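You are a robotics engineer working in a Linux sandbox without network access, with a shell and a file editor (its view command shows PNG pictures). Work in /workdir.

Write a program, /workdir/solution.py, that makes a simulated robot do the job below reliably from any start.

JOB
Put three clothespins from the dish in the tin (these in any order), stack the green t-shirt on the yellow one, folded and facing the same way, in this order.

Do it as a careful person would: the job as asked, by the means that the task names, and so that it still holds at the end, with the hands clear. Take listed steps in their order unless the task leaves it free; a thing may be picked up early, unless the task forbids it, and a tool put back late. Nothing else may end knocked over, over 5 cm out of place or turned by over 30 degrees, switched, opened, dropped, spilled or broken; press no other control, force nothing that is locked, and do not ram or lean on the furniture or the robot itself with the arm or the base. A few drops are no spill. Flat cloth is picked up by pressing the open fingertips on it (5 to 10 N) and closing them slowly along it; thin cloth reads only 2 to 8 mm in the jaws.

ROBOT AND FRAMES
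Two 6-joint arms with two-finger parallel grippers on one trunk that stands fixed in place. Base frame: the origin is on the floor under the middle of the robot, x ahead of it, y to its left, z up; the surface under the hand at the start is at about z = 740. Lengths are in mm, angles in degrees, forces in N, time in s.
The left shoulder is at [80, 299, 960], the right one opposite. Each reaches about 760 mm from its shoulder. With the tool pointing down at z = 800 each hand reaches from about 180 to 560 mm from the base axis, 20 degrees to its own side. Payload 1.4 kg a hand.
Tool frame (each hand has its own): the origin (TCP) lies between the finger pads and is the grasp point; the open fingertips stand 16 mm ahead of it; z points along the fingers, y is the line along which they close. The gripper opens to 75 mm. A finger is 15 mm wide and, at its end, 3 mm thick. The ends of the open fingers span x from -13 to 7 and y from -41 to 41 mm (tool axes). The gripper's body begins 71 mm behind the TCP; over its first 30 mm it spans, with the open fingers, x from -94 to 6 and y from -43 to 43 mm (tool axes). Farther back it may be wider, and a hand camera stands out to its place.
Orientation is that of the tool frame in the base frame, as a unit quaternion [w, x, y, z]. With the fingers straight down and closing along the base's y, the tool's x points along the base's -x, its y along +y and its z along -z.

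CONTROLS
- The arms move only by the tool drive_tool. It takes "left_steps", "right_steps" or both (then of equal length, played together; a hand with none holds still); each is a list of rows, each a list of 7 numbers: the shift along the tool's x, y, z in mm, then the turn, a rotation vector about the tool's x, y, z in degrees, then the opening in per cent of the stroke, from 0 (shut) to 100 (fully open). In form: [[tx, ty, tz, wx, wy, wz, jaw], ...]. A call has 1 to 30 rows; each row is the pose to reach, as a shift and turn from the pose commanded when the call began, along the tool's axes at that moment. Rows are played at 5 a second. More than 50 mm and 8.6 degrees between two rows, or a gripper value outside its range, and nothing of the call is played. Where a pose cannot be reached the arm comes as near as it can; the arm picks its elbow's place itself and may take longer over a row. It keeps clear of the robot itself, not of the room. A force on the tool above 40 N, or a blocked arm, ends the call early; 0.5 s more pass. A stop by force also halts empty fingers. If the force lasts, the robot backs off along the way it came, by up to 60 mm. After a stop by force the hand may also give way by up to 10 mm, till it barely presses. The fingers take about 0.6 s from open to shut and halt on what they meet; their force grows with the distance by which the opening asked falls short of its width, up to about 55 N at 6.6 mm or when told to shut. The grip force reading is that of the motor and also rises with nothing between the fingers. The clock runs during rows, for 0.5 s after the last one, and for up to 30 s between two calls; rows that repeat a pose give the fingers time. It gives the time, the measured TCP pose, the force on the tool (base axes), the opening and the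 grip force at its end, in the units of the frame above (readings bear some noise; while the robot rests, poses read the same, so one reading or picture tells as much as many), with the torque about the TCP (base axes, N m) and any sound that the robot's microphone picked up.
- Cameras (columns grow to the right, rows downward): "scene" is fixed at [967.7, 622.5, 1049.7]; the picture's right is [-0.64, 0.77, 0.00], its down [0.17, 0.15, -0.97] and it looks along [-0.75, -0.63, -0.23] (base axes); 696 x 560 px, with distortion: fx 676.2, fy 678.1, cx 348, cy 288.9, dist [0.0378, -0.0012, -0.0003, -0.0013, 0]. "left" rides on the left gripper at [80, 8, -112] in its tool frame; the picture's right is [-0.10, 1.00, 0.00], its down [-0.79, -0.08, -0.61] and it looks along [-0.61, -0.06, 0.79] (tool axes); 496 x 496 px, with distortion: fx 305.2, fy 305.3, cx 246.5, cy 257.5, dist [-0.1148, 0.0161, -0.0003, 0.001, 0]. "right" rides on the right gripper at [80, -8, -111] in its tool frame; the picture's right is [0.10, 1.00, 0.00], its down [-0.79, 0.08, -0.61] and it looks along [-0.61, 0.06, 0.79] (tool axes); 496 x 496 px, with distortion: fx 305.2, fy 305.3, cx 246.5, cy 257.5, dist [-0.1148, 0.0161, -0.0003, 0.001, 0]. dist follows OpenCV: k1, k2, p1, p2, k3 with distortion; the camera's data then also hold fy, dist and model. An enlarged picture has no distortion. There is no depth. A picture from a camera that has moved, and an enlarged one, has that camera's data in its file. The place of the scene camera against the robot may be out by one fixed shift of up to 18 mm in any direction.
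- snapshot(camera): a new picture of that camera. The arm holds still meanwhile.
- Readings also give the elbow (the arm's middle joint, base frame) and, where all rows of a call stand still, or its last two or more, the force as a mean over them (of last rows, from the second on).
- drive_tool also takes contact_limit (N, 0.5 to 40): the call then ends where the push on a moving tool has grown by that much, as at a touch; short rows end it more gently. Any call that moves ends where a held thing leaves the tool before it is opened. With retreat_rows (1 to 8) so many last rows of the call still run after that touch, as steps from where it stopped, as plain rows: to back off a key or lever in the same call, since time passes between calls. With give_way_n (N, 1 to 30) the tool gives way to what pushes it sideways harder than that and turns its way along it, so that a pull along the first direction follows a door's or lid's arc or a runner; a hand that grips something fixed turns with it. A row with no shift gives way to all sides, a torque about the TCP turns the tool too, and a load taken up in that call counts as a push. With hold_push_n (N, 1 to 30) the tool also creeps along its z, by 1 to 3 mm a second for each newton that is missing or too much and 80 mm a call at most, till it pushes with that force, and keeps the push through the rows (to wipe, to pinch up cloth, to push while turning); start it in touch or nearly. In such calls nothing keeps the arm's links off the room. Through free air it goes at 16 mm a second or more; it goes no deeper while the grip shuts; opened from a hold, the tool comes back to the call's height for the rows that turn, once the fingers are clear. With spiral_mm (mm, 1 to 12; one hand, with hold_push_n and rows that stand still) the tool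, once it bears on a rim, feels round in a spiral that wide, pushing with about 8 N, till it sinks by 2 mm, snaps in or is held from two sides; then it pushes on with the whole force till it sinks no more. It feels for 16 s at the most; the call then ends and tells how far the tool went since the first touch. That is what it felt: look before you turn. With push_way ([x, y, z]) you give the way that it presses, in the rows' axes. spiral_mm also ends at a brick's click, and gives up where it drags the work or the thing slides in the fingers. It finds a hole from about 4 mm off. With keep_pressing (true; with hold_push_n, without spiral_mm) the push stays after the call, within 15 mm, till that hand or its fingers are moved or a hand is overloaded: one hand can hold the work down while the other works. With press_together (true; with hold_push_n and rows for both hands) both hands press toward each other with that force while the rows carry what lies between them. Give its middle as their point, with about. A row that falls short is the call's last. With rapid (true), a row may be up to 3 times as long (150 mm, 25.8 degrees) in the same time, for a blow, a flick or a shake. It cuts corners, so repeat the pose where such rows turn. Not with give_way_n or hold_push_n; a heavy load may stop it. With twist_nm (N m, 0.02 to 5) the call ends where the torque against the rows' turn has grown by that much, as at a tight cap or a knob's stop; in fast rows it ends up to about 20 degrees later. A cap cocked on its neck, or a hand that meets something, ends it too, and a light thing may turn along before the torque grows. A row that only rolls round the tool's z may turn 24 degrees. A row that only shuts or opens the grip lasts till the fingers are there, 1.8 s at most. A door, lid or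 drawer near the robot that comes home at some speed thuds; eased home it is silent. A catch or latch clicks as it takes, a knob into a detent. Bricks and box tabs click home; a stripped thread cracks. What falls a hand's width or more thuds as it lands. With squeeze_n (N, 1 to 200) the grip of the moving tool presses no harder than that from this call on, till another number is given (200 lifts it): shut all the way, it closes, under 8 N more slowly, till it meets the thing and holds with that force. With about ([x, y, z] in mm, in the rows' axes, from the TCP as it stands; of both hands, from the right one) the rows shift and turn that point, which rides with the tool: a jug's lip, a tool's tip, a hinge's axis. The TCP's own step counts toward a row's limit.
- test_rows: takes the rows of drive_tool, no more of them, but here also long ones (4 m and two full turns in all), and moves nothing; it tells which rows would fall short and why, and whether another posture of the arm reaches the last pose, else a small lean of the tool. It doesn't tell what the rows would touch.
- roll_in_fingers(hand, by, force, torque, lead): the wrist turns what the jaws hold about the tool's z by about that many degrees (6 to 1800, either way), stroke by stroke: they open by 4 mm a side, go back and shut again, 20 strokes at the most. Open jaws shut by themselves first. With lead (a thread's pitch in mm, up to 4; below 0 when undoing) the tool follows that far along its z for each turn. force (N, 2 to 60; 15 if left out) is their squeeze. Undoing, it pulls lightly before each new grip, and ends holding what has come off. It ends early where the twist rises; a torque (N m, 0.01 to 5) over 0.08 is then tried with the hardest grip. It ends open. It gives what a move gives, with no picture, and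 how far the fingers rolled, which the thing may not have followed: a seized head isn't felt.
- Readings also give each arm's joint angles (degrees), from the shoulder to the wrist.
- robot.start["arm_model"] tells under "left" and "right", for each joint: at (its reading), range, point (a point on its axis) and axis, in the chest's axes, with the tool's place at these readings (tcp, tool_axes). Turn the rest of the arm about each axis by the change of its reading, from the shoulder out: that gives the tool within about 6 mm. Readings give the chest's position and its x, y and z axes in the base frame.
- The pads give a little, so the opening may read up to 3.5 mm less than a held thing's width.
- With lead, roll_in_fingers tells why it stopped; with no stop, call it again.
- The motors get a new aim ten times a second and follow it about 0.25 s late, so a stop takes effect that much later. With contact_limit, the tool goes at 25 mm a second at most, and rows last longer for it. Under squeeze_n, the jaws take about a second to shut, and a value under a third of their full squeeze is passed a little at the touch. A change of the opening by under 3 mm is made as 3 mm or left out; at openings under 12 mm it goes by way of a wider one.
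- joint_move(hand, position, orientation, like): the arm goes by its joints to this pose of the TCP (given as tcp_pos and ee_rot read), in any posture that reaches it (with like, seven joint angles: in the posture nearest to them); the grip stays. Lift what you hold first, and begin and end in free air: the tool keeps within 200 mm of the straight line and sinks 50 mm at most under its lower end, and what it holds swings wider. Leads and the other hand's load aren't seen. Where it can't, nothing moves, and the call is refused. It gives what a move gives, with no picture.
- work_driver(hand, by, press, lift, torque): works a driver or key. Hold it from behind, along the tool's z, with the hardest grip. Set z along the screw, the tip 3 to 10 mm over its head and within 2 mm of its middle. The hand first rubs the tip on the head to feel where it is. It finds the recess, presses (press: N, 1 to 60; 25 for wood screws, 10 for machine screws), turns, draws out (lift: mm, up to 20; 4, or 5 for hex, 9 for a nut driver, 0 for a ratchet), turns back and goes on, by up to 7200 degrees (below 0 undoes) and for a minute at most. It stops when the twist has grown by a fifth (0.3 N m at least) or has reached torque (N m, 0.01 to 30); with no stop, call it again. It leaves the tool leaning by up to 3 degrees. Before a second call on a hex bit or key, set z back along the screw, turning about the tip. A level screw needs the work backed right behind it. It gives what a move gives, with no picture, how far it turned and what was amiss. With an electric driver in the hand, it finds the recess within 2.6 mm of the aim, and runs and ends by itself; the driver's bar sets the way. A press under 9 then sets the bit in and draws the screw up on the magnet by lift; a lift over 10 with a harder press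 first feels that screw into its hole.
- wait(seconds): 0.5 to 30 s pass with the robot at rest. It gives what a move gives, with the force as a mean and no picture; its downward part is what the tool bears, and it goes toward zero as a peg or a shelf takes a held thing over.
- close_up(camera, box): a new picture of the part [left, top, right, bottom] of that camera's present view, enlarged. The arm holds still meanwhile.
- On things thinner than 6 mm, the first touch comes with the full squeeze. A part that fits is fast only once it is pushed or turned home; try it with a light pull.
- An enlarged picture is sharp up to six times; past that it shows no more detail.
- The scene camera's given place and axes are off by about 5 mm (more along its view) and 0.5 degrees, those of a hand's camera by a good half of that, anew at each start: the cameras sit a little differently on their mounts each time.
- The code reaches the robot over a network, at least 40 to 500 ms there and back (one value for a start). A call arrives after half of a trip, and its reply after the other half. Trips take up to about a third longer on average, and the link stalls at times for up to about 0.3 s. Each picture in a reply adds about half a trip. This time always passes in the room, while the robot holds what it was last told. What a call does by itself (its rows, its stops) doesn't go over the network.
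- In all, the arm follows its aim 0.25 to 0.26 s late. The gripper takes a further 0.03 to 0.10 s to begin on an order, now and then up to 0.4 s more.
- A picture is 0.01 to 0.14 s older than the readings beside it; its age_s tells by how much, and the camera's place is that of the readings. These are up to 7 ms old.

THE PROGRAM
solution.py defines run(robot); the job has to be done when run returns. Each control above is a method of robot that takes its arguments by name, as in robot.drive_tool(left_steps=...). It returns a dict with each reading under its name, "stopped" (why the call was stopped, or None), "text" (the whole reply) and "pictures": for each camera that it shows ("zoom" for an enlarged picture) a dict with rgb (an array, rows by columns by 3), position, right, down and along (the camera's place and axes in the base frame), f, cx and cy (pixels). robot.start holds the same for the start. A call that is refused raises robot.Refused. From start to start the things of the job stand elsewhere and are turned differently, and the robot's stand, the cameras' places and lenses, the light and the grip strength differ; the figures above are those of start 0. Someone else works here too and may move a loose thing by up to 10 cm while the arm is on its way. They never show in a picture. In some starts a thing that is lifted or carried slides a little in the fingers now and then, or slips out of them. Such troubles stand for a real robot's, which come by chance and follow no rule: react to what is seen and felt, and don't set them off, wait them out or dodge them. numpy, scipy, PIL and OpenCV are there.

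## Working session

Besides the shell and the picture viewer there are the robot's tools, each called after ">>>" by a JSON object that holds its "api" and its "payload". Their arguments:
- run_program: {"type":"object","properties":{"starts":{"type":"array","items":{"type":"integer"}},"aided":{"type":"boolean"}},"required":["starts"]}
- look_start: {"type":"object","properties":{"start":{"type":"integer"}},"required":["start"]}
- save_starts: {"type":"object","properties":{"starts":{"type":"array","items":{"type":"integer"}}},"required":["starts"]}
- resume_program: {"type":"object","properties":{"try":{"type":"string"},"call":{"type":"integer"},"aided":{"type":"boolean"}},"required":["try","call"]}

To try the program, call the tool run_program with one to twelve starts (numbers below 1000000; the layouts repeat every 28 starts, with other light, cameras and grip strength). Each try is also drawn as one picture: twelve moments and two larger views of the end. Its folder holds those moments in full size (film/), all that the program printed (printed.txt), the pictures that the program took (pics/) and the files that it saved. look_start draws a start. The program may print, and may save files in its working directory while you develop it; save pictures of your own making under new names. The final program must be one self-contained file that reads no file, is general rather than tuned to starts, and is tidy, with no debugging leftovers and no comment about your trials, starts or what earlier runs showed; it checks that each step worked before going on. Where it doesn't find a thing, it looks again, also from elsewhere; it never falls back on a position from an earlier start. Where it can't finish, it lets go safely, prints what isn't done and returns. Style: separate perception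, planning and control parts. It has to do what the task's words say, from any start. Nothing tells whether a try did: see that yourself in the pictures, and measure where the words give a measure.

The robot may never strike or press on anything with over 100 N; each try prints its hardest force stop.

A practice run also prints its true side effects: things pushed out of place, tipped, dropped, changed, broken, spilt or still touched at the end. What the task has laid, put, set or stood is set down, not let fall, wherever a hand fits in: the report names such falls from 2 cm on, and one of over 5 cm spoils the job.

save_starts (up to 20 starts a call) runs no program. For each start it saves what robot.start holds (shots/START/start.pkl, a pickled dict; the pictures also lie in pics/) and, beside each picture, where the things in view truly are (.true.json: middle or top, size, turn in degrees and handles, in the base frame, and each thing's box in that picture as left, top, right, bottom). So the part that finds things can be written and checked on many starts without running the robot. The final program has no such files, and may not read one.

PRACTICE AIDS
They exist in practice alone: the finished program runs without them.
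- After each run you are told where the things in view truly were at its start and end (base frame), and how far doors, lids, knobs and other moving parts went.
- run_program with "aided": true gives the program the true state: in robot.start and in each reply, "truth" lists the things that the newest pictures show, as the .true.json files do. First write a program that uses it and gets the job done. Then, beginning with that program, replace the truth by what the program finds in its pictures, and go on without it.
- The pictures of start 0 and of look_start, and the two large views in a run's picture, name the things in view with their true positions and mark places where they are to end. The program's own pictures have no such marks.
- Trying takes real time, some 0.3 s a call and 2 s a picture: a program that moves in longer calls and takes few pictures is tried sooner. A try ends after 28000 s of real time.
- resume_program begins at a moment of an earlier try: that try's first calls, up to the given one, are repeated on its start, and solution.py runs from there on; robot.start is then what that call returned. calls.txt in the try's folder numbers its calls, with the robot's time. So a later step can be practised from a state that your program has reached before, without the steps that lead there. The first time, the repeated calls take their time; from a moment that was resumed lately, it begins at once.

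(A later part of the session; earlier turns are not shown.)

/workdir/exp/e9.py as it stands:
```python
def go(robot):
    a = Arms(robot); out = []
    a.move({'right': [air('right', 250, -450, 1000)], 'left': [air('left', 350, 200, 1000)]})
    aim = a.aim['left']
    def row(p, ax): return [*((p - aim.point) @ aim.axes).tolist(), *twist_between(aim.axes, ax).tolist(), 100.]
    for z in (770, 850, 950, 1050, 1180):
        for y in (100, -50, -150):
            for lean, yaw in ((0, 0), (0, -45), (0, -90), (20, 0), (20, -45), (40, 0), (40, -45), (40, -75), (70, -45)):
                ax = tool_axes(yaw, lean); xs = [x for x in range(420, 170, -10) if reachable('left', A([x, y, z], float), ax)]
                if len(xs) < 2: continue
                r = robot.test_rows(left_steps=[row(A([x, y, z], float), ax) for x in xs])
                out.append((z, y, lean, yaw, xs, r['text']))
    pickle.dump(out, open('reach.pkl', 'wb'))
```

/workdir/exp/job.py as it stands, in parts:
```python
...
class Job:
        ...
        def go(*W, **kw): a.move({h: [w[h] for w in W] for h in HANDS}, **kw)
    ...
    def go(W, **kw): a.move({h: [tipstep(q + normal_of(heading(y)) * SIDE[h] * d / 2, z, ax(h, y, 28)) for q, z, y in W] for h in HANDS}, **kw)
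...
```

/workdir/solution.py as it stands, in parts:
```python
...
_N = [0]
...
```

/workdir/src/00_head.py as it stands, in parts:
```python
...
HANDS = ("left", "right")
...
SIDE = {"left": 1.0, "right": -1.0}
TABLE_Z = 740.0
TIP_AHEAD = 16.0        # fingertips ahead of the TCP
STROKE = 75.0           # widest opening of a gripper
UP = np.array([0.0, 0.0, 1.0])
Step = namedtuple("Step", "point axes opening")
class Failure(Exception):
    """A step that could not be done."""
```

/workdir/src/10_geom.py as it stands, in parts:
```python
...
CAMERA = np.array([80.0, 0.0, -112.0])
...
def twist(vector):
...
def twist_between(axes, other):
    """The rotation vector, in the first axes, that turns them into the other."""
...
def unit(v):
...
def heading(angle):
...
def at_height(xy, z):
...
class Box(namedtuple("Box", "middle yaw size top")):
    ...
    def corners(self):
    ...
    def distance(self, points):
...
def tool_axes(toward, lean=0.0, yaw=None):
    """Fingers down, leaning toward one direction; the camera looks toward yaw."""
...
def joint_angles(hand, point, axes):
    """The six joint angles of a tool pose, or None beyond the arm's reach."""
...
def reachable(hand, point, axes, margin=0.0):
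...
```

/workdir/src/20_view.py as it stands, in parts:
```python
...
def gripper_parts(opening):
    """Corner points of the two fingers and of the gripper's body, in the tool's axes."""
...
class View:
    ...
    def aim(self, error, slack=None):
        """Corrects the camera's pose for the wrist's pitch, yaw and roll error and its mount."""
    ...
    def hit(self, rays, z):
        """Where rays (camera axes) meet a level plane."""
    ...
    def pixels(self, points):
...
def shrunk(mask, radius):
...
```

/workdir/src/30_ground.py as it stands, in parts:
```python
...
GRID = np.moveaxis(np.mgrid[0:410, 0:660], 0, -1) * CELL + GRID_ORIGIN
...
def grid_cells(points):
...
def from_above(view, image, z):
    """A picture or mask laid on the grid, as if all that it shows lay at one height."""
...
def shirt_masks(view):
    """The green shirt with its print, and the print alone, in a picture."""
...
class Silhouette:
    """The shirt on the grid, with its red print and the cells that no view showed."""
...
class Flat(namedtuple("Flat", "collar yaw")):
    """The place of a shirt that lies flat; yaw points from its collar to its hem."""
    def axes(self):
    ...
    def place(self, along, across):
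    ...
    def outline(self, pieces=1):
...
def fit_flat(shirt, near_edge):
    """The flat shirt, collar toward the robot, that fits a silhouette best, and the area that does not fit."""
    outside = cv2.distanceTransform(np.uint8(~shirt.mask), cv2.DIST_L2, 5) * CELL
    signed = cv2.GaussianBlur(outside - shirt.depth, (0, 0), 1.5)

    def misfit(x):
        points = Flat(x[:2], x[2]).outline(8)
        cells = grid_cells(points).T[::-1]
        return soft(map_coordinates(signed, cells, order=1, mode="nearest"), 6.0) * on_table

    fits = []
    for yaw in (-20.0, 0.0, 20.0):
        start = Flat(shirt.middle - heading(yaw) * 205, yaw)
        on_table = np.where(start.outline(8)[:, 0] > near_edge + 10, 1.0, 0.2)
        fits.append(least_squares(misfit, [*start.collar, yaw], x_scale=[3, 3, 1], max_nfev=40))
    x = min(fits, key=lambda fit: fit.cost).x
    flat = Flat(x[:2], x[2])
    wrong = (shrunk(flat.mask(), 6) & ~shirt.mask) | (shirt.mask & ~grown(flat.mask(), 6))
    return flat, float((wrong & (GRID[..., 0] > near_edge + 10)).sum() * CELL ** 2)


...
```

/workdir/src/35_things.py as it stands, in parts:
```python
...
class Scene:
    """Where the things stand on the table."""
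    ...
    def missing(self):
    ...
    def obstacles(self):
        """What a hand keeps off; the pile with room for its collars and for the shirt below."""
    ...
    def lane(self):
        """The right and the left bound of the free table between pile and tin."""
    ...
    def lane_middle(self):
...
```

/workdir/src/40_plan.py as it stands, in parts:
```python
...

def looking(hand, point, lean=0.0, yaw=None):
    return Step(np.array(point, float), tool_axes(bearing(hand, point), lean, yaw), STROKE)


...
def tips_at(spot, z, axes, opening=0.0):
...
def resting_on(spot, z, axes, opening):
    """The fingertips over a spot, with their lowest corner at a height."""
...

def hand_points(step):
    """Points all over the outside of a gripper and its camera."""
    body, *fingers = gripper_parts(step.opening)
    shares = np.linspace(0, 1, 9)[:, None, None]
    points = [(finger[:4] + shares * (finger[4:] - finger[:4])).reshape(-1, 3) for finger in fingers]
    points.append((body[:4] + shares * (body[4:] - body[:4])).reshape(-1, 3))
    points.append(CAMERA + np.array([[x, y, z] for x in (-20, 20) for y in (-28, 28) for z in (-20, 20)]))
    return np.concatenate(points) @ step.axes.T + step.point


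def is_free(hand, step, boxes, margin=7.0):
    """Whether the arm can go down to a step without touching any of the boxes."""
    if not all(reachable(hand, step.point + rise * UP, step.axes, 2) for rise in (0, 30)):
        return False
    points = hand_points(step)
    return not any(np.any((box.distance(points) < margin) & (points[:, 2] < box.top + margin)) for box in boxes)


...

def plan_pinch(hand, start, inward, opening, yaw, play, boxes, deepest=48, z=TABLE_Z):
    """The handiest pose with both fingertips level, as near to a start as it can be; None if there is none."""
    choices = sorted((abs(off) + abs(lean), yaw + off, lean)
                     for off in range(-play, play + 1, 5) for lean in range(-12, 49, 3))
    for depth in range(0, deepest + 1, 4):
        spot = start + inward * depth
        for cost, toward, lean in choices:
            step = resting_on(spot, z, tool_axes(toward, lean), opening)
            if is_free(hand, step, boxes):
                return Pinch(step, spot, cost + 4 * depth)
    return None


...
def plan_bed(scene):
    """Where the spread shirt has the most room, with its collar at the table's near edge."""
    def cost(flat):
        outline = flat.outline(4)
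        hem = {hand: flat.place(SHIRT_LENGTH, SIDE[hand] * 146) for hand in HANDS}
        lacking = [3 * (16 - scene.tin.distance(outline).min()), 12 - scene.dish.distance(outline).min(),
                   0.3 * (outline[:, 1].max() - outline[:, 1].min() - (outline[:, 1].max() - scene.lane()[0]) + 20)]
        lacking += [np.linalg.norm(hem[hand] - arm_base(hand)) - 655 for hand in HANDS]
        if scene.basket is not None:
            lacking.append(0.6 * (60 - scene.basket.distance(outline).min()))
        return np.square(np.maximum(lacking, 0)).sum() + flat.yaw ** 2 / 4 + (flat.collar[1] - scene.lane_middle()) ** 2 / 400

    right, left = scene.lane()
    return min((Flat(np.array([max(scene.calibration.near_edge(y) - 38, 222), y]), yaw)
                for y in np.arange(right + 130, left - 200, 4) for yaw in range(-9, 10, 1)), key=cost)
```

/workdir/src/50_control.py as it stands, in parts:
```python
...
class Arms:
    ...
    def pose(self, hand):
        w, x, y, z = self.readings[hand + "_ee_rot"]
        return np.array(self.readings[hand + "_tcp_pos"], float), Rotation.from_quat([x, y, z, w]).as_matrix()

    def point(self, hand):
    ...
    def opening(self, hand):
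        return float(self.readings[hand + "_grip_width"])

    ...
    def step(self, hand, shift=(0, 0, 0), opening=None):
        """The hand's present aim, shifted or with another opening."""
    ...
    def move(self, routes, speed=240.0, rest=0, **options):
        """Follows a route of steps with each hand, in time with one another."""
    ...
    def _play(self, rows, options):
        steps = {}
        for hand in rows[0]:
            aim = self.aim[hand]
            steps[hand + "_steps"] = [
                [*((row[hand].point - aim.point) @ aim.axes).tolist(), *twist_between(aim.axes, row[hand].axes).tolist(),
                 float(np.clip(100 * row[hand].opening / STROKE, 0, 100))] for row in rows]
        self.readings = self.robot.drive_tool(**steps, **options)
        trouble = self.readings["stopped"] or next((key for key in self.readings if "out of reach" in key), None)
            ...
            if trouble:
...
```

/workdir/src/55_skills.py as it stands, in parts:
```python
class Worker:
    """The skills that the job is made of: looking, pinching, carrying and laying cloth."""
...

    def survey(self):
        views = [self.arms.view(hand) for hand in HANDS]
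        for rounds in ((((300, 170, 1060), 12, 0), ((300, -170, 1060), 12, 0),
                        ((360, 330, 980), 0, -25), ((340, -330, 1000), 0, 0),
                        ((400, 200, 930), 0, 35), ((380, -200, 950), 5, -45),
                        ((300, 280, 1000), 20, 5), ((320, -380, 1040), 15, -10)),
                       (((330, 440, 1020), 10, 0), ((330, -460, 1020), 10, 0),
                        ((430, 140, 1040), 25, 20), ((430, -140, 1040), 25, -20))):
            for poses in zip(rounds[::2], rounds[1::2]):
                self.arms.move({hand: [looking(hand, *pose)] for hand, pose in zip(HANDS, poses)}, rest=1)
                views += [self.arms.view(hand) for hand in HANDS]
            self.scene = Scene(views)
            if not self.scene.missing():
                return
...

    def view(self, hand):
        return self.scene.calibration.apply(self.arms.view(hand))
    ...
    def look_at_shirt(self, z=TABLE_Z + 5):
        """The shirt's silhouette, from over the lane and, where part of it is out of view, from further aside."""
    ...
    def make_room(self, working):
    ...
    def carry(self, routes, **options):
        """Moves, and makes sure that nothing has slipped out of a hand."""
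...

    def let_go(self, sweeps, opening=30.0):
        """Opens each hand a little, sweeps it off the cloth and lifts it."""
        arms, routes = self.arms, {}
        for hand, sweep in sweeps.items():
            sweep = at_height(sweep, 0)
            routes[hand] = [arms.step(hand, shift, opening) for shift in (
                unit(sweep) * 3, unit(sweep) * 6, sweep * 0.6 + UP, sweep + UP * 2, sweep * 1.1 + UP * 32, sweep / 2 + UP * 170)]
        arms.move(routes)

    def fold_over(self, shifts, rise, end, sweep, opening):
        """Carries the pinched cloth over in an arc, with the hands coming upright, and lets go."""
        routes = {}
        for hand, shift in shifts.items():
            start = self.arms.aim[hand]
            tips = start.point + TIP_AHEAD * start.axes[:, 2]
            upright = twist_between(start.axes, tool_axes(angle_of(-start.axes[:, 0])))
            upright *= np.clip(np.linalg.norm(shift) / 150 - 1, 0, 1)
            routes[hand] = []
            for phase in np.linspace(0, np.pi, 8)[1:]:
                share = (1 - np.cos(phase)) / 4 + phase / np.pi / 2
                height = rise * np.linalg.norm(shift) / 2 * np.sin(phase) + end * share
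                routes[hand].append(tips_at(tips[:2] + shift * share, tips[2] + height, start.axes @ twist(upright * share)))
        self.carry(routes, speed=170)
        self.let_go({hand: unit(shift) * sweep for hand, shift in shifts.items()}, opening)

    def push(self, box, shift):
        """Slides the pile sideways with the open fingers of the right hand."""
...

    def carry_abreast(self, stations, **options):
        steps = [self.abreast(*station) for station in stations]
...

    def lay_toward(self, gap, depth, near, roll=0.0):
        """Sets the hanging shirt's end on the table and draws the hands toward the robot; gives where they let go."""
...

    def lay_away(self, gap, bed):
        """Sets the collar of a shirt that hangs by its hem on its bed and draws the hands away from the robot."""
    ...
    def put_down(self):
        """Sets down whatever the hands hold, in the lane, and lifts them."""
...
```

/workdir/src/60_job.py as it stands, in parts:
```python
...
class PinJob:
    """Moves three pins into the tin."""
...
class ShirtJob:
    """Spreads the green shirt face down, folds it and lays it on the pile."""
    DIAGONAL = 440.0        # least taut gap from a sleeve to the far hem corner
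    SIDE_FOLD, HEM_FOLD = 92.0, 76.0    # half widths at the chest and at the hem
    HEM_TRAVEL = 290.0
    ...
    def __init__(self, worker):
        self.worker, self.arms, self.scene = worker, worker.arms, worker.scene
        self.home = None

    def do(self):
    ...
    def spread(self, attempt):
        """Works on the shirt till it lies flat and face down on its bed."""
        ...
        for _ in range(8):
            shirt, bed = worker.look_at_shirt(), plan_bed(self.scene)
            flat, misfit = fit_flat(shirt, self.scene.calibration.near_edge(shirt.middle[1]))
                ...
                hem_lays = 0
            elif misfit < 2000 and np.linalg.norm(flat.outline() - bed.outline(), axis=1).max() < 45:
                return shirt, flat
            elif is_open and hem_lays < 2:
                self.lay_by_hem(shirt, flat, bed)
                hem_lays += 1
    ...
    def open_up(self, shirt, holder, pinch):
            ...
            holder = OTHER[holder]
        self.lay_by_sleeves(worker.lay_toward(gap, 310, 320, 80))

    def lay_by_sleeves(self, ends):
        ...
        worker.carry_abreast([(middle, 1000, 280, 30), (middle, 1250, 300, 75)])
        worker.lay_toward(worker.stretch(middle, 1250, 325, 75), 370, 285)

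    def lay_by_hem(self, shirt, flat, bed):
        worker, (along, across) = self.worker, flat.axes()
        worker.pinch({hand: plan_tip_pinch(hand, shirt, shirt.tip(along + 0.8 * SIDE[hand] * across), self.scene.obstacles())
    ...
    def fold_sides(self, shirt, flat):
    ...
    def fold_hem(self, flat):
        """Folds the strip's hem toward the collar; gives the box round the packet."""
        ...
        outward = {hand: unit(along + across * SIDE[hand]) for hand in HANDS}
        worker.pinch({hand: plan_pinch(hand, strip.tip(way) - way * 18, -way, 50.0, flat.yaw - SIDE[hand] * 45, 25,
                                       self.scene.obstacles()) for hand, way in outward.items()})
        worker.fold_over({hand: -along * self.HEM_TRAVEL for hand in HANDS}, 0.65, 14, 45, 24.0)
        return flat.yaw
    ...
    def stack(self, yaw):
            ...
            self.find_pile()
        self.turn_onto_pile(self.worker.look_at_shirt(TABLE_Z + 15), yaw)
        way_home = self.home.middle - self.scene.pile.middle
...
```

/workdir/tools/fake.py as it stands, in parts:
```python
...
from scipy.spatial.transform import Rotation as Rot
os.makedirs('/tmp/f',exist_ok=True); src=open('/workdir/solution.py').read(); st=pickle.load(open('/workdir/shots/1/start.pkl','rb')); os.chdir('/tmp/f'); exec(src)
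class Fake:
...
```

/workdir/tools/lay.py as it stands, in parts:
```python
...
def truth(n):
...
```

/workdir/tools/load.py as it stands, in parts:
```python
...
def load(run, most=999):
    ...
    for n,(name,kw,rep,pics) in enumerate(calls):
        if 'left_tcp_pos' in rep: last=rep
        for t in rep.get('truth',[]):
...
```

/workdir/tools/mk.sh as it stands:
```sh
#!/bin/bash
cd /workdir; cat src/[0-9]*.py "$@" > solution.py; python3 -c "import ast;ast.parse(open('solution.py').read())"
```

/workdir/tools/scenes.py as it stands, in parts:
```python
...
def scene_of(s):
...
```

View /workdir/v/a.jpg

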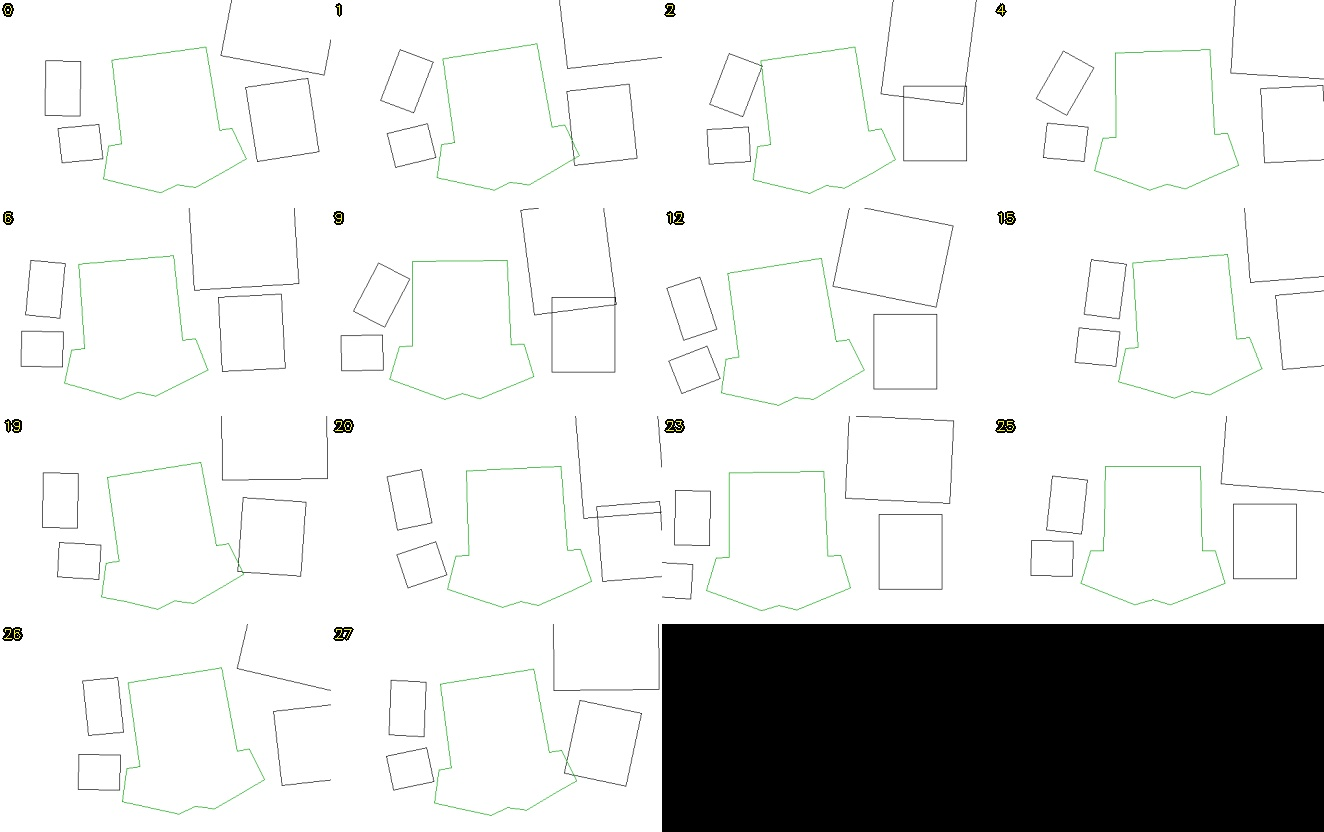

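```bash
cd /workdir; python3 - <<'E'
import re
def sub(f,a,b):
    p=open(f).read(); assert a in p,(f,a); open(f,'w').write(p.replace(a,b))
sub('src/30_ground.py','signed = cv2.GaussianBlur(outside - shirt.depth, (0, 0), 1.5)','signed = cv2.GaussianBlur(outside - shirt.depth, (0, 0), 1.5).astype(float)')
sub('src/30_ground.py','for yaw in (-20.0, 0.0, 20.0):','for yaw in (-18.0, 2.0, 22.0):')
sub('src/40_plan.py','''                   0.3 * (outline[:, 1].max() - outline[:, 1].min() - (outline[:, 1].max() - scene.lane()[0]) + 20)]''','''                   0.3 * (scene.lane()[0] + 20 - outline[:, 1].min())]''')
sub('src/40_plan.py','flat.yaw ** 2 / 4','flat.yaw ** 2')
sub('src/40_plan.py','range(-9, 10, 1)','range(-6, 7)')
p=open('src/55_skills.py').read()
i=p.index('    def survey'); j=p.index('    def view(self')
p=p[:i]+'''    def survey(self):
        """Looks over the table with both hands, from more places if something is not found."""
        views = [self.arms.view(hand) for hand in HANDS]
        for viewpoints in (FIRST_VIEWPOINTS, MORE_VIEWPOINTS):
            for pair in viewpoints:
                self.arms.move({hand: [looking(hand, *pose)] for hand, pose in zip(HANDS, pair)}, rest=1)
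                views += [self.arms.view(hand) for hand in HANDS]
            self.scene = Scene(views)
            if not self.scene.missing():
                return
        raise Failure("not found: " + ", ".join(self.scene.missing()))

'''+p[j:]
open('src/55_skills.py','w').write(p)
sub('src/40_plan.py','def looking(','''# Place, lean and camera direction of the left and the right hand for surveying the table.
FIRST_VIEWPOINTS = ((((300, 170, 1060), 12, 0), ((300, -170, 1060), 12, 0)),
                    (((360, 330, 980), 0, -25), ((340, -330, 1000), 0, 0)),
                    (((400, 200, 930), 0, 35), ((380, -200, 950), 5, -45)),
                    (((380, 400, 1000), 10, -10), ((520, -330, 1070), 25, 0)),
                    (((300, 280, 1000), 20, 5), ((300, -60, 1040), 15, 30)))
MORE_VIEWPOINTS = ((((330, 460, 1020), 10, 0), ((330, -460, 1020), 10, 0)),
                   (((430, 140, 1040), 25, 20), ((430, -140, 1040), 25, -20)))


def looking(''')
E
mv exp/dev.py exp/dev_old.py
cat > exp/dev.py <<'E'


# ---- development harness ----
import pickle, time, builtins, traceback, sys
np.set_printoptions(precision=1, suppress=True, linewidth=200)
_LOG = open('log.txt', 'w'); _R = [None]; _N = [0]
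def log(*a): builtins.print(*a, file=_LOG, flush=True)
def print(*a): log('PRINT', *a); builtins.print(f'[{_R[0].n}]', *a)
def who(k=2): return sys._getframe(k).f_code.co_name
def tr():
    t = _R[0].truth.get('green t-shirt')
    return t and {k: t.get(k) for k in ('own_corners', 'neck', 'lies_open', 'top_z')}
class Recorder:
    def __init__(s, robot):
        s.robot, s.start, s.Refused, s.calls, s.last = robot, robot.start, robot.Refused, [], robot.start
        s.truth = {t['name']: t for t in robot.start.get('truth', [])}; s.t0 = time.time(); s.n = 0
        pickle.dump({k: v for k, v in robot.start.items() if k != 'pictures'}, open('start.pkl', 'wb'))
    def __getattr__(s, name):
        def call(**kw):
            rep = getattr(s.robot, name)(**kw); s.n += 1
            for t in rep.get('truth', []): s.truth[t['name']] = t
            if 'left_tcp_pos' in rep:
                s.last = rep; st = [f.name for f in traceback.extract_stack() if f.name not in ('move', '_play', 'call', 'carry', 'carry_abreast', 'wrapped')][-2:]
                log(f"#{s.n} t={rep['time_s']} real={time.time()-s.t0:.0f} {'/'.join(st)} r{max([len(v) for k, v in kw.items() if k.endswith('_steps')] + [0])}",
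                    *[f"{h[0].upper()} {np.array(rep[h+'_tcp_pos']).round()} w{rep[h+'_grip_width']} F{np.linalg.norm(rep[h+'_wrist_force']):.0f}" for h in HANDS if h + '_steps' in kw], rep['stopped'] or '')
            s.calls.append((name, kw, {k: v for k, v in rep.items() if k != 'pictures'},
                            {c: {k: v for k, v in p.items() if k != 'rgb'} for c, p in rep.get('pictures', {}).items()}))
            return rep
        return call
    def dump(s): pickle.dump(s.calls, open('log.pkl', 'wb'))
def ortho(views, z=745):
    acc, wt = 0, 0
    for v in views:
        L = from_above(v, np.dstack([cv2.distanceTransform(v.clear.astype(np.uint8), cv2.DIST_L2, 3).clip(0, 25) / 25, v.rgb]), z)
        w = L[..., 0] * np.exp(-np.linalg.norm(GRID - v.position[:2], axis=-1) / 25.)
        acc = acc + L[..., 1:] * w[..., None]; wt = wt + w
    return np.ascontiguousarray((acc / np.maximum(wt, 1e-30)[..., None])[..., ::-1].astype(np.uint8))
def after(owner, name, hook):
    old = owner[name] if isinstance(owner, dict) else getattr(owner, name)
    def wrapped(*a, **k):
        r = old(*a, **k)
        try: hook(r, *a, **k)
        except Exception: log('hook', name, traceback.format_exc()[-400:])
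        return r
    owner.__setitem__(name, wrapped) if isinstance(owner, dict) else setattr(owner, name, wrapped)
_TOP = {}
def _save_top(): cv2.imwrite(_TOP['file'], _TOP['im'][::-1, ::-1][60:380, _TOP['c'] - 160:_TOP['c'] + 160])
def _mark(p, c=(0, 255, 255)):
    if _TOP: cv2.drawMarker(_TOP['im'], tuple(int(x) for x in grid_cells(np.array(p)[:2])), c, cv2.MARKER_CROSS, 8, 1); _save_top()
def _on_shirt(sil, views, z):
    if sil is None: return log('LOOK none')
    tag = [f.name for f in traceback.extract_stack() if f.name not in ('wrapped', 'look_at_shirt', '_on_shirt')][-1]
    _N[0] += 1; im = ortho(views, z); t = tr()
    cv2.polylines(im, [grid_cells(sil.outline).astype(np.int32)], True, (255, 255, 255), 1)
    if t and t['own_corners']:
        for p, c in zip(t['own_corners'] + [t['neck']], [(255, 0, 0), (255, 200, 0), (0, 0, 255), (255, 0, 255), (0, 0, 0)]):
            cv2.circle(im, tuple(int(c) for c in grid_cells(np.array(p[:2]))), 3, c, 1)
    _TOP.update(im=im, file=f'top{_N[0]:02d}_{tag}.jpg', c=int(np.clip(660 - grid_cells(sil.middle)[0], 160, 500))); _save_top()
    pickle.dump(dict(mask=np.packbits(sil.mask), emblem=np.packbits(sil.emblem), unseen=np.packbits(sil.unseen), truth=t, n=_R[0].n), open(f'top{_N[0]:02d}_{tag}.pkl', 'wb'))
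    log('LOOK', _N[0], tag, 'call', _R[0].n, 'area', round(sil.area), 'middle', sil.middle, 'emblem', sil.emblem.sum() * 4, t)
def _on_flat(r, *a):
    log('FLAT', r)
    if _TOP and r[1] < 40000: cv2.polylines(_TOP['im'], [grid_cells(r[0].outline()).astype(np.int32)], True, (255, 0, 255), 1); _save_top()
def _on_corner(p, views, holder, height):
    ims = []; log('CORNER', p, 'holder', holder, tr())
    for v in views:
        im = np.ascontiguousarray(v.rgb[..., ::-1]); m = shirt_masks(v)[0]; im[m & ~shrunk(m, 1)] = 255
        if p is not None: cv2.circle(im, tuple(int(c) for c in v.pixels(p)), 6, (0, 0, 255), 2)
        ims.append(cv2.resize(im[::-1, ::-1], (330, 330), interpolation=cv2.INTER_AREA))
    _N[0] += 1; cv2.imwrite(f'air{_N[0]:02d}.jpg', np.hstack(ims))
_SCENE = []
def peek(tag, p, half=170, cam='scene'):
    r = _R[0]
    if cam == 'scene':
        if not _SCENE: _SCENE.append(r.snapshot(camera='scene')['pictures']['scene'])
        c = _SCENE[0]
    else: c = r.snapshot(camera=cam)['pictures'][cam]
    l = (np.array(p, float) - c['position']) @ np.column_stack([c['right'], c['down'], c['along']]); H, W = c['rgb'].shape[:2]
    q = l[:2] / l[2]; q = q * (1 + c['dist'][0] * q @ q)
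    u, v = q * c['f'] + [c['cx'], c['cy']]; rad = min(half / l[2] * c['f'], W / 2 - 2)
    u, v = np.clip(u, rad, W - rad), np.clip(v, rad * .75, H - rad * .75)
    im = r.close_up(camera=cam, box=[int(u - rad), int(v - .75 * rad), int(u + rad), int(v + .75 * rad)])['pictures']['zoom']['rgb']
    _N[0] += 1; cv2.imwrite(f'z{_N[0]:02d}_{tag}.jpg', im[..., ::-1] if cam == 'scene' else im[::-1, ::-1, ::-1])
def final_views(job):
    a = job.arms; pile = job.scene.pile
    for k, (dx, dy, z, lean, yaw) in enumerate([(-20, 0, 1010, 0, 0), (0, 170, 900, 30, -90)]):
        a.move({'right': [Step(at_height(pile.place(dx, dy), z), tool_axes(pile.yaw + yaw, lean), STROKE)]}, rest=1)
        peek(f'pile{k}', at_height(pile.middle, 795), 175, 'right')
    log('FINAL', _R[0].truth.get('green t-shirt'), _R[0].truth.get('folded yellow t-shirt'))
def instrument():
    G = globals()
    after(G, 'find_shirt', _on_shirt); after(G, 'fit_flat', _on_flat); after(G, 'lowest_corner', _on_corner)
    after(G, 'lowest_height', lambda r, v, h: log('LOW', r, h))
    after(G, 'plan_bed', lambda r, s: log('BED', r))
    after(G, 'find_pins', lambda r, v: log('PINS', [(p.middle, round(p.yaw)) for p in r], [(t['centre'], t['yaw']) for t in _R[0].calls[-1][2].get('truth', []) if t['name'] == 'clothespin']))
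    after(G, 'pins_inside', lambda r, v, t: log('INSIDE', round(r, 2)))
    after(G, 'fit_outline', lambda r, *a: log('FIT', r[0].size, r[0].middle, r[0].yaw, round(r[1], 2)))
    after(Worker, 'survey', lambda r, w: (log('CAL', w.scene.calibration.error, w.scene.calibration.table, 'lane', w.scene.lane(), _R[0].truth), pickle.dump(
        dict({n: getattr(w.scene, n) and tuple(getattr(w.scene, n)) for n in ('tin', 'dish', 'pile', 'basket')}, table=w.scene.calibration.table, error=w.scene.calibration.error, colour=w.scene.calibration.table_colour), open('scene.pkl', 'wb'))))
    after(Worker, 'stretch', lambda r, *a: log('TAUT', round(r), tr()))
    after(Worker, 'take_lowest', lambda r, *a: log('LENGTH', round(r)))
    old = Worker.pinch
    def wrapped(self, P):
        for h, p in P.items():
            if p: _mark(p.spot); log('PINCH', h, p.spot, p.cost)
        return old(self, P)
    Worker.pinch = wrapped
    after(ShirtJob, 'check_stack', lambda r, j, *a: final_views(j))
_run = run
def run(robot):
    rec = _R[0] = Recorder(robot); instrument()
    try: globals().get('go', _run)(rec)
    except Exception: log(traceback.format_exc()); builtins.print(traceback.format_exc()[-300:])
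    finally: rec.dump()
E
cat > tools/dry.py <<'E'
"""kinematic dry run of the whole job on the saved layouts, with scripted perception"""
__name__='x'; exec(open('/workdir/tools/scenes.py').read())
import traceback
st=pickle.load(open('/workdir/shots/1/start.pkl','rb'))
class Fake:
    class Refused(Exception): pass
    def __init__(s):
        s.start=st; s.r=dict(st); s.t=0; s.limit=470; s.w=18; s.P={h:(np.array(st[h+'_tcp_pos'],float),Rotation.from_quat(np.roll(st[h+'_ee_rot'],-1)).as_matrix()) for h in HANDS}
    def drive_tool(s,**kw):
        r=dict(s.r); n=len(kw.get('left_steps') or kw['right_steps']); track={h:[s.P[h]]*n for h in HANDS}
        who='/'.join([f.name for f in traceback.extract_stack() if f.name not in('move','_play','drive_tool','carry','carry_abreast')][-2:])
        for h in HANDS:
            rows=kw.get(h+'_steps')
            if rows is None: continue
            assert 1<=len(rows)<=30 and len(rows)==n; p,R=s.P[h]; a,B=np.zeros(3),np.eye(3); track[h]=[]
            for w in rows:
                b,C=np.array(w[:3]),twist(w[3:6]); k=3 if kw.get('rapid') else 1
                assert np.linalg.norm(b-a)<=50*k and np.linalg.norm(twist_between(B,C))<=8.6*k,who; a,B=b,C
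                if not reachable(h,p+R@a,R@B,-1): print('  edge',who,h,p+R@a,joint_angles(h,p+R@a,R@B))
                track[h].append((p+R@a,R@B))
            s.P[h]=(p+R@a,R@B); r[h+'_ee_rot']=list(np.roll(Rotation.from_matrix(R@B).as_quat(),1)); r[h+'_grip_width']=max(s.w,w[6]*.75)
        best=999; hit=set()
        for L,Rr in zip(track['left'],track['right']):
            A,B=hand_points(Step(*L,40)),hand_points(Step(*Rr,40)); best=min(best,np.linalg.norm(A[::3,None]-B[::3],axis=-1).min())
            for P in (A,B):
                for b in s.scene.obstacles():
                    if np.any((b.distance(P)==0)&(P[:,2]<b.top)): hit.add(int(b.size[0]))
        if best<50: print('  near',who,round(best))
        if hit and not any(k in who for k in('do/move','push','turn_onto')): print('  hit',who,hit)
        for h in HANDS: r[h+'_tcp_pos']=list(s.P[h][0])
        g=r['left_tcp_pos'][1]-r['right_tcp_pos'][1]
        if 'stretch' in who and g>s.limit: r['left_tcp_pos'][1]-=g-s.limit
        s.t+=n/5+.8; r['time_s']=round(s.t,1); r['stopped']=None; s.r=r; return r
def poly(pts,emblem=False):
    m=cv2.fillPoly(np.zeros(GRID.shape[:2],np.uint8),[np.round(grid_cells(np.array(pts,float))).astype(np.int32)],1)>0
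    return Silhouette(m,m&emblem,m&False)
class V:
    def __init__(s,h): s.hand=h
Worker.view=lambda s,h:V(h)
def vf(s,h,*a): s.arms.move({h:[looking(h,*a)]},rest=1); return V(h)
Worker.view_from=vf
def main(s):
    global find_pins,find_container,pins_inside,lowest_height,lowest_corner,find_slab,find_shirt
    f=Fake(); w=Worker(f); sc=w.scene=f.scene=scene_of(s); y=sc.lane_middle(); bed=plan_bed(sc)
    for pair in FIRST_VIEWPOINTS+MORE_VIEWPOINTS: w.arms.move({h:[looking(h,*p)] for h,p in zip(HANDS,pair)})
    pins=[PIN._replace(middle=sc.dish.place(k*52,0),yaw=sc.dish.yaw+90) for k in(-1,0,1)]
    find_pins=lambda v:list(pins); find_container=lambda *a:sc.tin; pins_inside=lambda *a:3-len(pins)
    om=PinJob.move
    def mv(j,p,n): om(j,p,n); pins.pop(0)
    PinJob.move=mv; PinJob(w).do(); PinJob.move=om; t1=f.t; f.w=4
    L=iter([250,380,500]+[500]*9); cur=[0]
    def lowest_height(v,h): cur[0]=cur[0] or next(L); return h[2]-cur[0]
    def lowest_corner(v,h,z): c=cur[0]; cur[0]=0; f.limit=c-20; return h-[0,0,c-20]
    R=lambda a,b,c:[bed.place(*q) for q in((a,c),(b,c),(b,-c),(a,-c))]
    e=min(480,sc.lane()[1]-sc.lane()[0]-60)/2+20
    diag=lambda g:poly([(310,y+e),(310,y-e),(630,y+60*g)])
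    seq=[(poly([(490,y)+95*heading(a) for a in range(0,360,30)]),0),(diag(1),400),(poly(Flat(np.array([225,y]),0).outline(),True),0),(diag(-1),400),(poly(Flat(np.array([225,y]),0).outline()*[1,.9]),270),(poly(bed.outline()),0),(poly(R(0,425,90)),0),(poly(R(0,235,92)),0)]
    def look(s,z=0):
        for x,height,lean in((290,1060,8),(480,1050,22)): s.arms.move({h:[looking(h,(x,y+SIDE[h]*135,height),lean,0)] for h in HANDS})
        sil,f.limit=seq.pop(0); return sil
    Worker.look_at_shirt=look; op=Worker.push
    def push(s,b,sh): op(s,b,sh); sc.pile=b._replace(middle=b.middle+sh)
    Worker.push=push
    find_slab=lambda *a:sc.pile; find_shirt=lambda *a:poly(sc.pile.corners())
    op2=Worker.pinch
    def pinch(s,P):
        if any(p is None or p.cost>45 for p in P.values()): print('  pinch',sys._getframe(1).f_code.co_name,{h:p and (p.spot,p.cost) for h,p in P.items()})
        op2(s,P)
    Worker.pinch=pinch
    j=ShirtJob(w)
    try:
        shirt,flat=j.spread(0); j.fold_sides(shirt,flat); j.stack(j.fold_hem(flat)); w.put_down(); w.make_room([])
    except Failure: print(traceback.format_exc()[-500:])
    Worker.push=op; Worker.pinch=op2; print('start',s,'pins',round(t1),'all',round(f.t))
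for s in map(int,sys.argv[1:]) if sys.argv[1:] else sorted(S): main(s)
E
timeout 550 python3 -u tools/dry.py 0 12 15 2>&1 | cut -c1-220 | head -70
```

```text
  hit do/mv {168}
  hit do/mv {168}
  hit do/mv {127}
  hit do/mv {127}
  hit do/mv {127}
  hit do/mv {168}
  hit do/mv {168}
  hit do/mv {127}
  hit do/mv {127}
  hit do/mv {127}
  hit do/mv {168}
  hit do/mv {168}
  hit do/mv {127}
  hit do/mv {127}
  hit do/mv {127}
  pinch lay_by_hem {'left': (array([638.7,  66.7]), 33), 'right': (array([ 638.7, -174.7]), 60)}
  hit lay_by_hem/lay_away {324}
  hit lay_away/let_go {324}
  pinch fold_in {'right': (array([ 651.4, -167. ]), 48)}
  pinch fold_in {'left': (array([335.3, 130.3]), 51)}
  near fold_hem/fold_over 7
  near fold_over/let_go 9
  near views_of_pile/make_room 23
stack [0. 0.] [204.4 180.2]
start 0 pins 79 all 438
  hit do/mv {168}
  hit do/mv {168}
  hit do/mv {127}
  hit do/mv {127}
  hit do/mv {127}
  hit do/mv {168}
  hit do/mv {168}
  hit do/mv {127}
  hit do/mv {127}
  hit do/mv {127}
  hit do/mv {168}
  hit do/mv {168}
  hit do/mv {127}
  hit do/mv {127}
  hit do/mv {127}
  pinch lay_by_sleeves {'left': (array([315.5, 271. ]), 9), 'right': (array([614.2,   4.8]), 93)}
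  pinch lay_by_hem {'left': (array([638.7, 176.7]), 27), 'right': None}
SIDE[hand] * across), self.scene.obstacles())
    ~~~~~~~~~~~~^^^^^^^^^^^^^^^^^^^^^^^^^^^^^^^^^^^^^^^^^^^^^^^^^^^^^^^^^^^^^^^^^^^^^^^^^^^^^^^^^^^^^^^^^^^^^^^^^^^^^^^^^
                  for hand in HANDS})
                  ^^^^^^^^^^^^^^^^^^^
  File "/workdir/tools/dry.py", line 68, in pinch
    op2(s,P)
    ~~~^^^^^
  File "/workdir/src/55_skills.py", line 87, in pinch
    raise Failure("a hand does not reach its place on the t-shirt")
x.Failure: a hand does not reach its place on the t-shirt

start 12 pins 78 all 269
  hit do/mv {168}
  hit do/mv {168}
  hit do/mv {127}
  hit do/mv {127}
  hit do/mv {127}
  hit do/mv {168}
  hit do/mv {168}
  hit do/mv {127}
  hit do/mv {127}
  hit do/mv {127}
  hit do/mv {168}
  hit do/mv {168}
  hit do/mv {127}
  hit do/mv {127}
  hit do/mv {127}
  near spread/open_up 49
```

```bash
cd /workdir; cat > tools/ed.py <<'E'
def sub(f,a,b):
    f='/workdir/src/'+f if not f.startswith(('/','exp','tools')) else f
    p=open(f).read(); assert p.count(a)==1,(f,p.count(a),a); open(f,'w').write(p.replace(a,b))
def between(f,a,b,new):
    f='/workdir/src/'+f if not f.startswith(('/','exp','tools')) else f
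    p=open(f).read(); i=p.index(a); j=p.index(b,i+1) if b else len(p); open(f,'w').write(p[:i]+new+p[j:])
E
python3 - <<'E'
exec(open('tools/ed.py').read())
sub('40_plan.py','0.6 * (60 - scene.basket.distance(outline).min())','0.6 * (80 - scene.basket.distance(outline).min())')
sub('40_plan.py','12 - scene.dish.distance(outline).min(),','(16 - scene.dish.distance(outline).min()) / 2,')
sub('40_plan.py','flat.yaw ** 2 +','flat.yaw ** 2 / 2 +')
sub('40_plan.py','range(-6, 7)','range(-8, 9)')
sub('40_plan.py','boxes, deepest=48, z=TABLE_Z):','boxes, deepest=48, least_lean=-12):')
sub('40_plan.py','for lean in range(-12, 49, 3))','for lean in range(least_lean, 52, 3))')
sub('40_plan.py','resting_on(spot, z, tool_axes(toward, lean), opening)','resting_on(spot, TABLE_Z, tool_axes(toward, lean), opening)')
between('55_skills.py','    def let_go','    def push','''    def let_go(self, sweeps, opening=30.0):
        """Opens each hand a little, sweeps it off the cloth and draws it up and back."""
        arms, routes = self.arms, {}
        for hand, sweep in sweeps.items():
            sweep, back = at_height(sweep, 0), arms.aim[hand].axes[:, 2] * [-1, -1, 0]
            routes[hand] = [arms.step(hand, shift, opening) for shift in (
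                unit(sweep) * 3, unit(sweep) * 6, sweep * 0.6 + UP, sweep + UP * 2,
                sweep * 1.1 + UP * 32, sweep / 2 + UP * 170 + back * 90)]
        arms.move(routes)

    def fold_over(self, shifts, rise, end, sweep, opening, last_axes=None):
        """Carries the pinched cloth over in an arc and lets go."""
        routes = {}
        for hand, shift in shifts.items():
            start = self.arms.aim[hand]
            tips = start.point + TIP_AHEAD * start.axes[:, 2]
            turning = np.zeros(3) if last_axes is None else twist_between(start.axes, last_axes[hand])
            routes[hand] = []
            for phase in np.linspace(0, np.pi, 8)[1:]:
                share = (1 - np.cos(phase)) / 4 + phase / np.pi / 2
                height = rise * np.linalg.norm(shift) / 2 * np.sin(phase) + end * share
                routes[hand].append(tips_at(tips[:2] + shift * share, tips[2] + height, start.axes @ twist(turning * share)))
        self.carry(routes, speed=170)
        self.let_go({hand: unit(shift) * sweep for hand, shift in shifts.items()}, opening)

''')
between('55_skills.py','    def lay_toward','    def lay_away','''    def lay_toward(self, gap, depth, near, bed, roll=0.0):
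        """Sets the hanging shirt's end on its bed and draws the hands toward the robot; gives where they let go."""
        right, left = self.scene.lane()
        far, narrow = min(near + depth + 50, 700), min(gap, left - right - 50, 430)
        stations = ((far, depth + 70, gap, 80, 1), (far, depth - 15, gap, 75, 1), (far - 70, depth - 45, gap, 65, 1),
                    (near + 110, 145, gap, 30, 0.8), (near + 30, 80, (gap + narrow) / 2, 10, 0.6), (near, 32, narrow, 0, 0.5))
        self.carry_abreast([(bed.place(x - bed.collar[0], 0), TABLE_Z + height, width, lean, roll * share)
                            for x, height, width, lean, share in stations], speed=200)
        ends = {hand: self.arms.point(hand)[:2] for hand in HANDS}
        self.let_go({hand: (-10, 0) for hand in HANDS}, 36.0)
        return ends

''')
sub('60_job.py','worker.lay_toward(gap, 310, 320, 80)','worker.lay_toward(gap, 310, 320, self.bed, 80)')
sub('60_job.py','325, 75), 370, 285)','325, 75), 370, 285, self.bed)')
sub('60_job.py','        self.home = None\n','        self.bed, self.home = plan_bed(self.scene), None\n')
sub('60_job.py','shirt, bed = worker.look_at_shirt(), plan_bed(self.scene)','shirt = worker.look_at_shirt()')
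sub('60_job.py','flat.outline() - bed.outline()','flat.outline() - self.bed.outline()')
sub('60_job.py','self.lay_by_hem(shirt, flat, bed)','self.lay_by_hem(shirt, flat)')
sub('60_job.py','''    def lay_by_hem(self, shirt, flat, bed):
        worker, (along, across) = self.worker, flat.axes()''','''    def lay_by_hem(self, shirt, flat):
        worker, bed, (along, across) = self.worker, self.bed, flat.axes()''')
sub('60_job.py','''flat.yaw - SIDE[hand] * 45, 25,
                                       self.scene.obstacles()) for hand, way in outward.items()})
        worker.fold_over({hand: -along * self.HEM_TRAVEL for hand in HANDS}, 0.65, 14, 45, 24.0)''','''flat.yaw - SIDE[hand] * 45, 10,
                                       self.scene.obstacles(), least_lean=39) for hand, way in outward.items()})
        worker.fold_over({hand: -along * self.HEM_TRAVEL for hand in HANDS}, 0.65, 14, 45, 24.0,
                         {hand: tool_axes(flat.yaw - SIDE[hand] * 80, 36) for hand in HANDS})''')
sub('tools/dry.py',"'do/move'","'do/mv'")
sub('tools/dry.py',"poly(Flat(np.array([225,y]),0).outline(),True)","poly(bed.outline()-[10,0],True)")
sub('tools/dry.py',"poly(Flat(np.array([225,y]),0).outline()*[1,.9])","poly((bed.outline()-bed.place(200,0))*[1,.88]+bed.place(190,0))")
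sub('tools/dry.py',"poly(R(0,425,90))","poly([bed.place(*q) for q in((0,92),(200,92),(425,66),(425,-66),(200,-92),(0,-92))])")
sub('tools/dry.py',"diag=lambda g:poly([(310,y+e),(310,y-e),(630,y+60*g)])","e=min(e,235); diag=lambda g:poly([(310,bed.place(85,0)[1]+e),(310,bed.place(85,0)[1]-e),bed.place(390,60*g)])")
E
timeout 570 python3 -u tools/dry.py 0 1 12 15 23 26 2>&1 | cut -c1-200 | head -70
```

```text
  pinch fold_in {'right': (array([ 654.4, -152.5]), 48)}
  pinch fold_in {'left': (array([326.6, 142.3]), 70)}
  near pinch/pinch 19
  near pinch/pinch 19
  near pinch/shut 18
  near fold_hem/fold_over 19
  near fold_over/let_go 43
stack [0. 0.] [204.4 180.2]
start 0 pins 79 all 443
  near spread/open_up 44
  hit open_up/lay_toward {229}
  hit open_up/lay_toward {229}
  pinch fold_in {'right': (array([ 386.2, -228.8]), 133)}
  near pinch/pinch 22
  near pinch/pinch 19
  near pinch/shut 18
  near fold_hem/fold_over 19
  near fold_over/let_go 43
stack [0. 0.] [205.3 180.5]
start 1 pins 80 all 440
  hit open_up/lay_toward {127}
  hit lay_toward/let_go {127}
  hit lay_by_sleeves/lay_toward {127}
  hit open_up/lay_toward {127}
  hit lay_toward/let_go {127}
  pinch lay_by_sleeves {'left': (array([318.2, 283.4]), 76), 'right': (array([600.2,  68.8]), 42)}
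  hit lay_by_sleeves/lay_toward {127}
  pinch lay_by_hem {'left': (array([602.8, 238.9]), 18), 'right': (array([640.9,   7.2]), 86)}
  hit lay_by_hem/lay_away {324}
  hit lay_away/let_go {324}
  pinch fold_in {'right': (array([640.4,   3.3]), 135)}
  pinch fold_in {'left': (array([316.3, 277. ]), 53)}
  pinch fold_hem {'left': (array([623.2, 181.6]), 39), 'right': (array([637.6,  74.8]), 56)}
  near pinch/pinch 33
  near pinch/pinch 33
  near pinch/shut 32
  near fold_hem/fold_over 32
  near fold_over/let_go 45
stack [0. 0.] [204. 180.]
start 12 pins 78 all 414
  near spread/open_up 49
  hit open_up/lay_toward {127}
  near pinch/pinch 35
  hit open_up/lay_toward {127}
  pinch lay_by_sleeves {'left': (array([316.8,  81.2]), 61), 'right': (array([ 618.2, -147.2]), 24)}
  pinch fold_in {'left': (array([623. ,  52.5]), 66)}
  hit pinch/shut {168}
  pinch fold_in {'left': (array([335.5,  70.6]), 70)}
  pinch fold_hem {'left': (array([643. , -34.2]), 50), 'right': (array([ 655.8, -141. ]), 39)}
  near pinch/pinch 20
  near pinch/pinch 20
  near pinch/shut 19
  near fold_hem/fold_over 20
  near fold_over/let_go 45
  hit pinch/shut {127}
stack [ 0. -0.] [204.8 178.7]
start 15 pins 79 all 446
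  hit open_up/lay_toward {127}
  hit lay_toward/let_go {127}
  hit open_up/lay_toward {127}
  hit lay_toward/let_go {127}
  pinch lay_by_sleeves {'left': (array([316.8, 361.2]), 97), 'right': (array([594.2,  82.8]), 42)}
  pinch fold_hem {'left': (array([635.1, 193.5]), 39), 'right': (array([633.5,  86.9]), 51)}
  near pinch/pinch 36
  near pinch/pinch 36
  near pinch/shut 35
  near fold_hem/fold_over 35
  near fold_over/let_go 44
stack [0. 0.] [204. 180.]
start 23 pins 79 all 420
```

```bash
cd /workdir; python3 - <<'E'
exec(open('tools/ed.py').read())
between('40_plan.py','def hand_points','def is_free','''def hand_points(step):
    """Points all over the outside of a gripper and its camera."""
    shares = np.linspace(0, 1, 9)[:, None, None]
    points = [(finger[:4] + shares * (finger[4:] - finger[:4])).reshape(-1, 3) for finger in gripper_parts(step.opening)[1:]]
    points.append([(x, y * half_width, z) for x in (-94, -44, 6) for y in (-1, 0, 1)
                   for z, half_width in ((-71, 43), (-101, 44), (-115, 54))])
    points.append(CAMERA + np.array([[x, y, z] for x in (-20, 20) for y in (-28, 28) for z in (-20, 20)]))
    return np.concatenate(points) @ step.axes.T + step.point


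''')
sub('40_plan.py','- 38, 222)','- 38, 195)')
between('55_skills.py','        right, left = self.scene.lane()\n        far','        ends = {','''        right, left = np.add(self.scene.lane(), (35, -40))
        far, narrow = min(near + depth + 50, 700), min(gap, left - right)
        stations = []
        for x, height, width, lean, share in (
                (far, depth + 70, gap, 80, 1), (far, depth - 15, gap, 75, 1), (far - 70, depth - 45, gap, 65, 1),
                (near + 110, 145, (gap + narrow) / 2, 30, 0.8), (near + 30, 80, narrow, 10, 0.6), (near, 32, narrow, 0, 0.5)):
            y = bed.place(x - bed.collar[0], 0)[1]
            if height < 150:
                y = np.clip(y, right + narrow / 2, left - narrow / 2)
            stations.append((np.array([x, y]), TABLE_Z + height, width, lean, roll * share))
        self.carry_abreast(stations, speed=200)
''')
sub('60_job.py','92.0, 76.0','92.0, 82.0')
E
timeout 570 python3 -u tools/dry.py 1 12 23 26 2>&1 | cut -c1-200 | head -50; tools/mk.sh exp/dev.py
```

```text
  near spread/open_up 44
  pinch fold_in {'right': (array([ 386.2, -228.8]), 133)}
  near pinch/pinch 26
  near pinch/pinch 24
  near pinch/shut 23
  near fold_hem/fold_over 25
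  near fold_over/let_go 42
stack [0. 0.] [205.3 180.5]
start 1 pins 80 all 440
  pinch lay_by_hem {'left': (array([576.8, 242.9]), 12), 'right': (array([612.9,  11.2]), 51)}
  hit lay_by_hem/lay_away {324}
  hit lay_away/let_go {324}
  pinch fold_in {'right': (array([614.8,  -8.9]), 66)}
  pinch fold_in {'left': (array([288.6, 275.1]), 58)}
  pinch fold_hem {'left': (array([595.2, 185.6]), 39), 'right': (array([611.6,  78.8]), 48)}
  near pinch/pinch 38
  near pinch/pinch 38
  near pinch/shut 37
  near fold_hem/fold_over 37
  near fold_over/let_go 44
stack [0. 0.] [204. 180.]
start 12 pins 78 all 413
  pinch lay_by_sleeves {'left': (array([315.5, 353. ]), 54), 'right': (array([570.2,  86.8]), 39)}
  pinch fold_hem {'left': (array([605.7, 198.8]), 39), 'right': (array([608.8,  92.3]), 48)}
  near pinch/pinch 37
  near pinch/pinch 37
  near pinch/shut 36
  near fold_hem/fold_over 36
  near fold_over/let_go 43
stack [0. 0.] [204. 180.]
start 23 pins 79 all 418
  pinch fold_in {'left': (array([335.7,  81. ]), 84)}
  near pinch/pinch 30
  near pinch/pinch 30
  near pinch/shut 29
  near fold_hem/fold_over 30
  near fold_over/let_go 42
  hit pinch/shut {127}
stack [0. 0.] [203.1 179.1]
start 26 pins 79 all 445
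```

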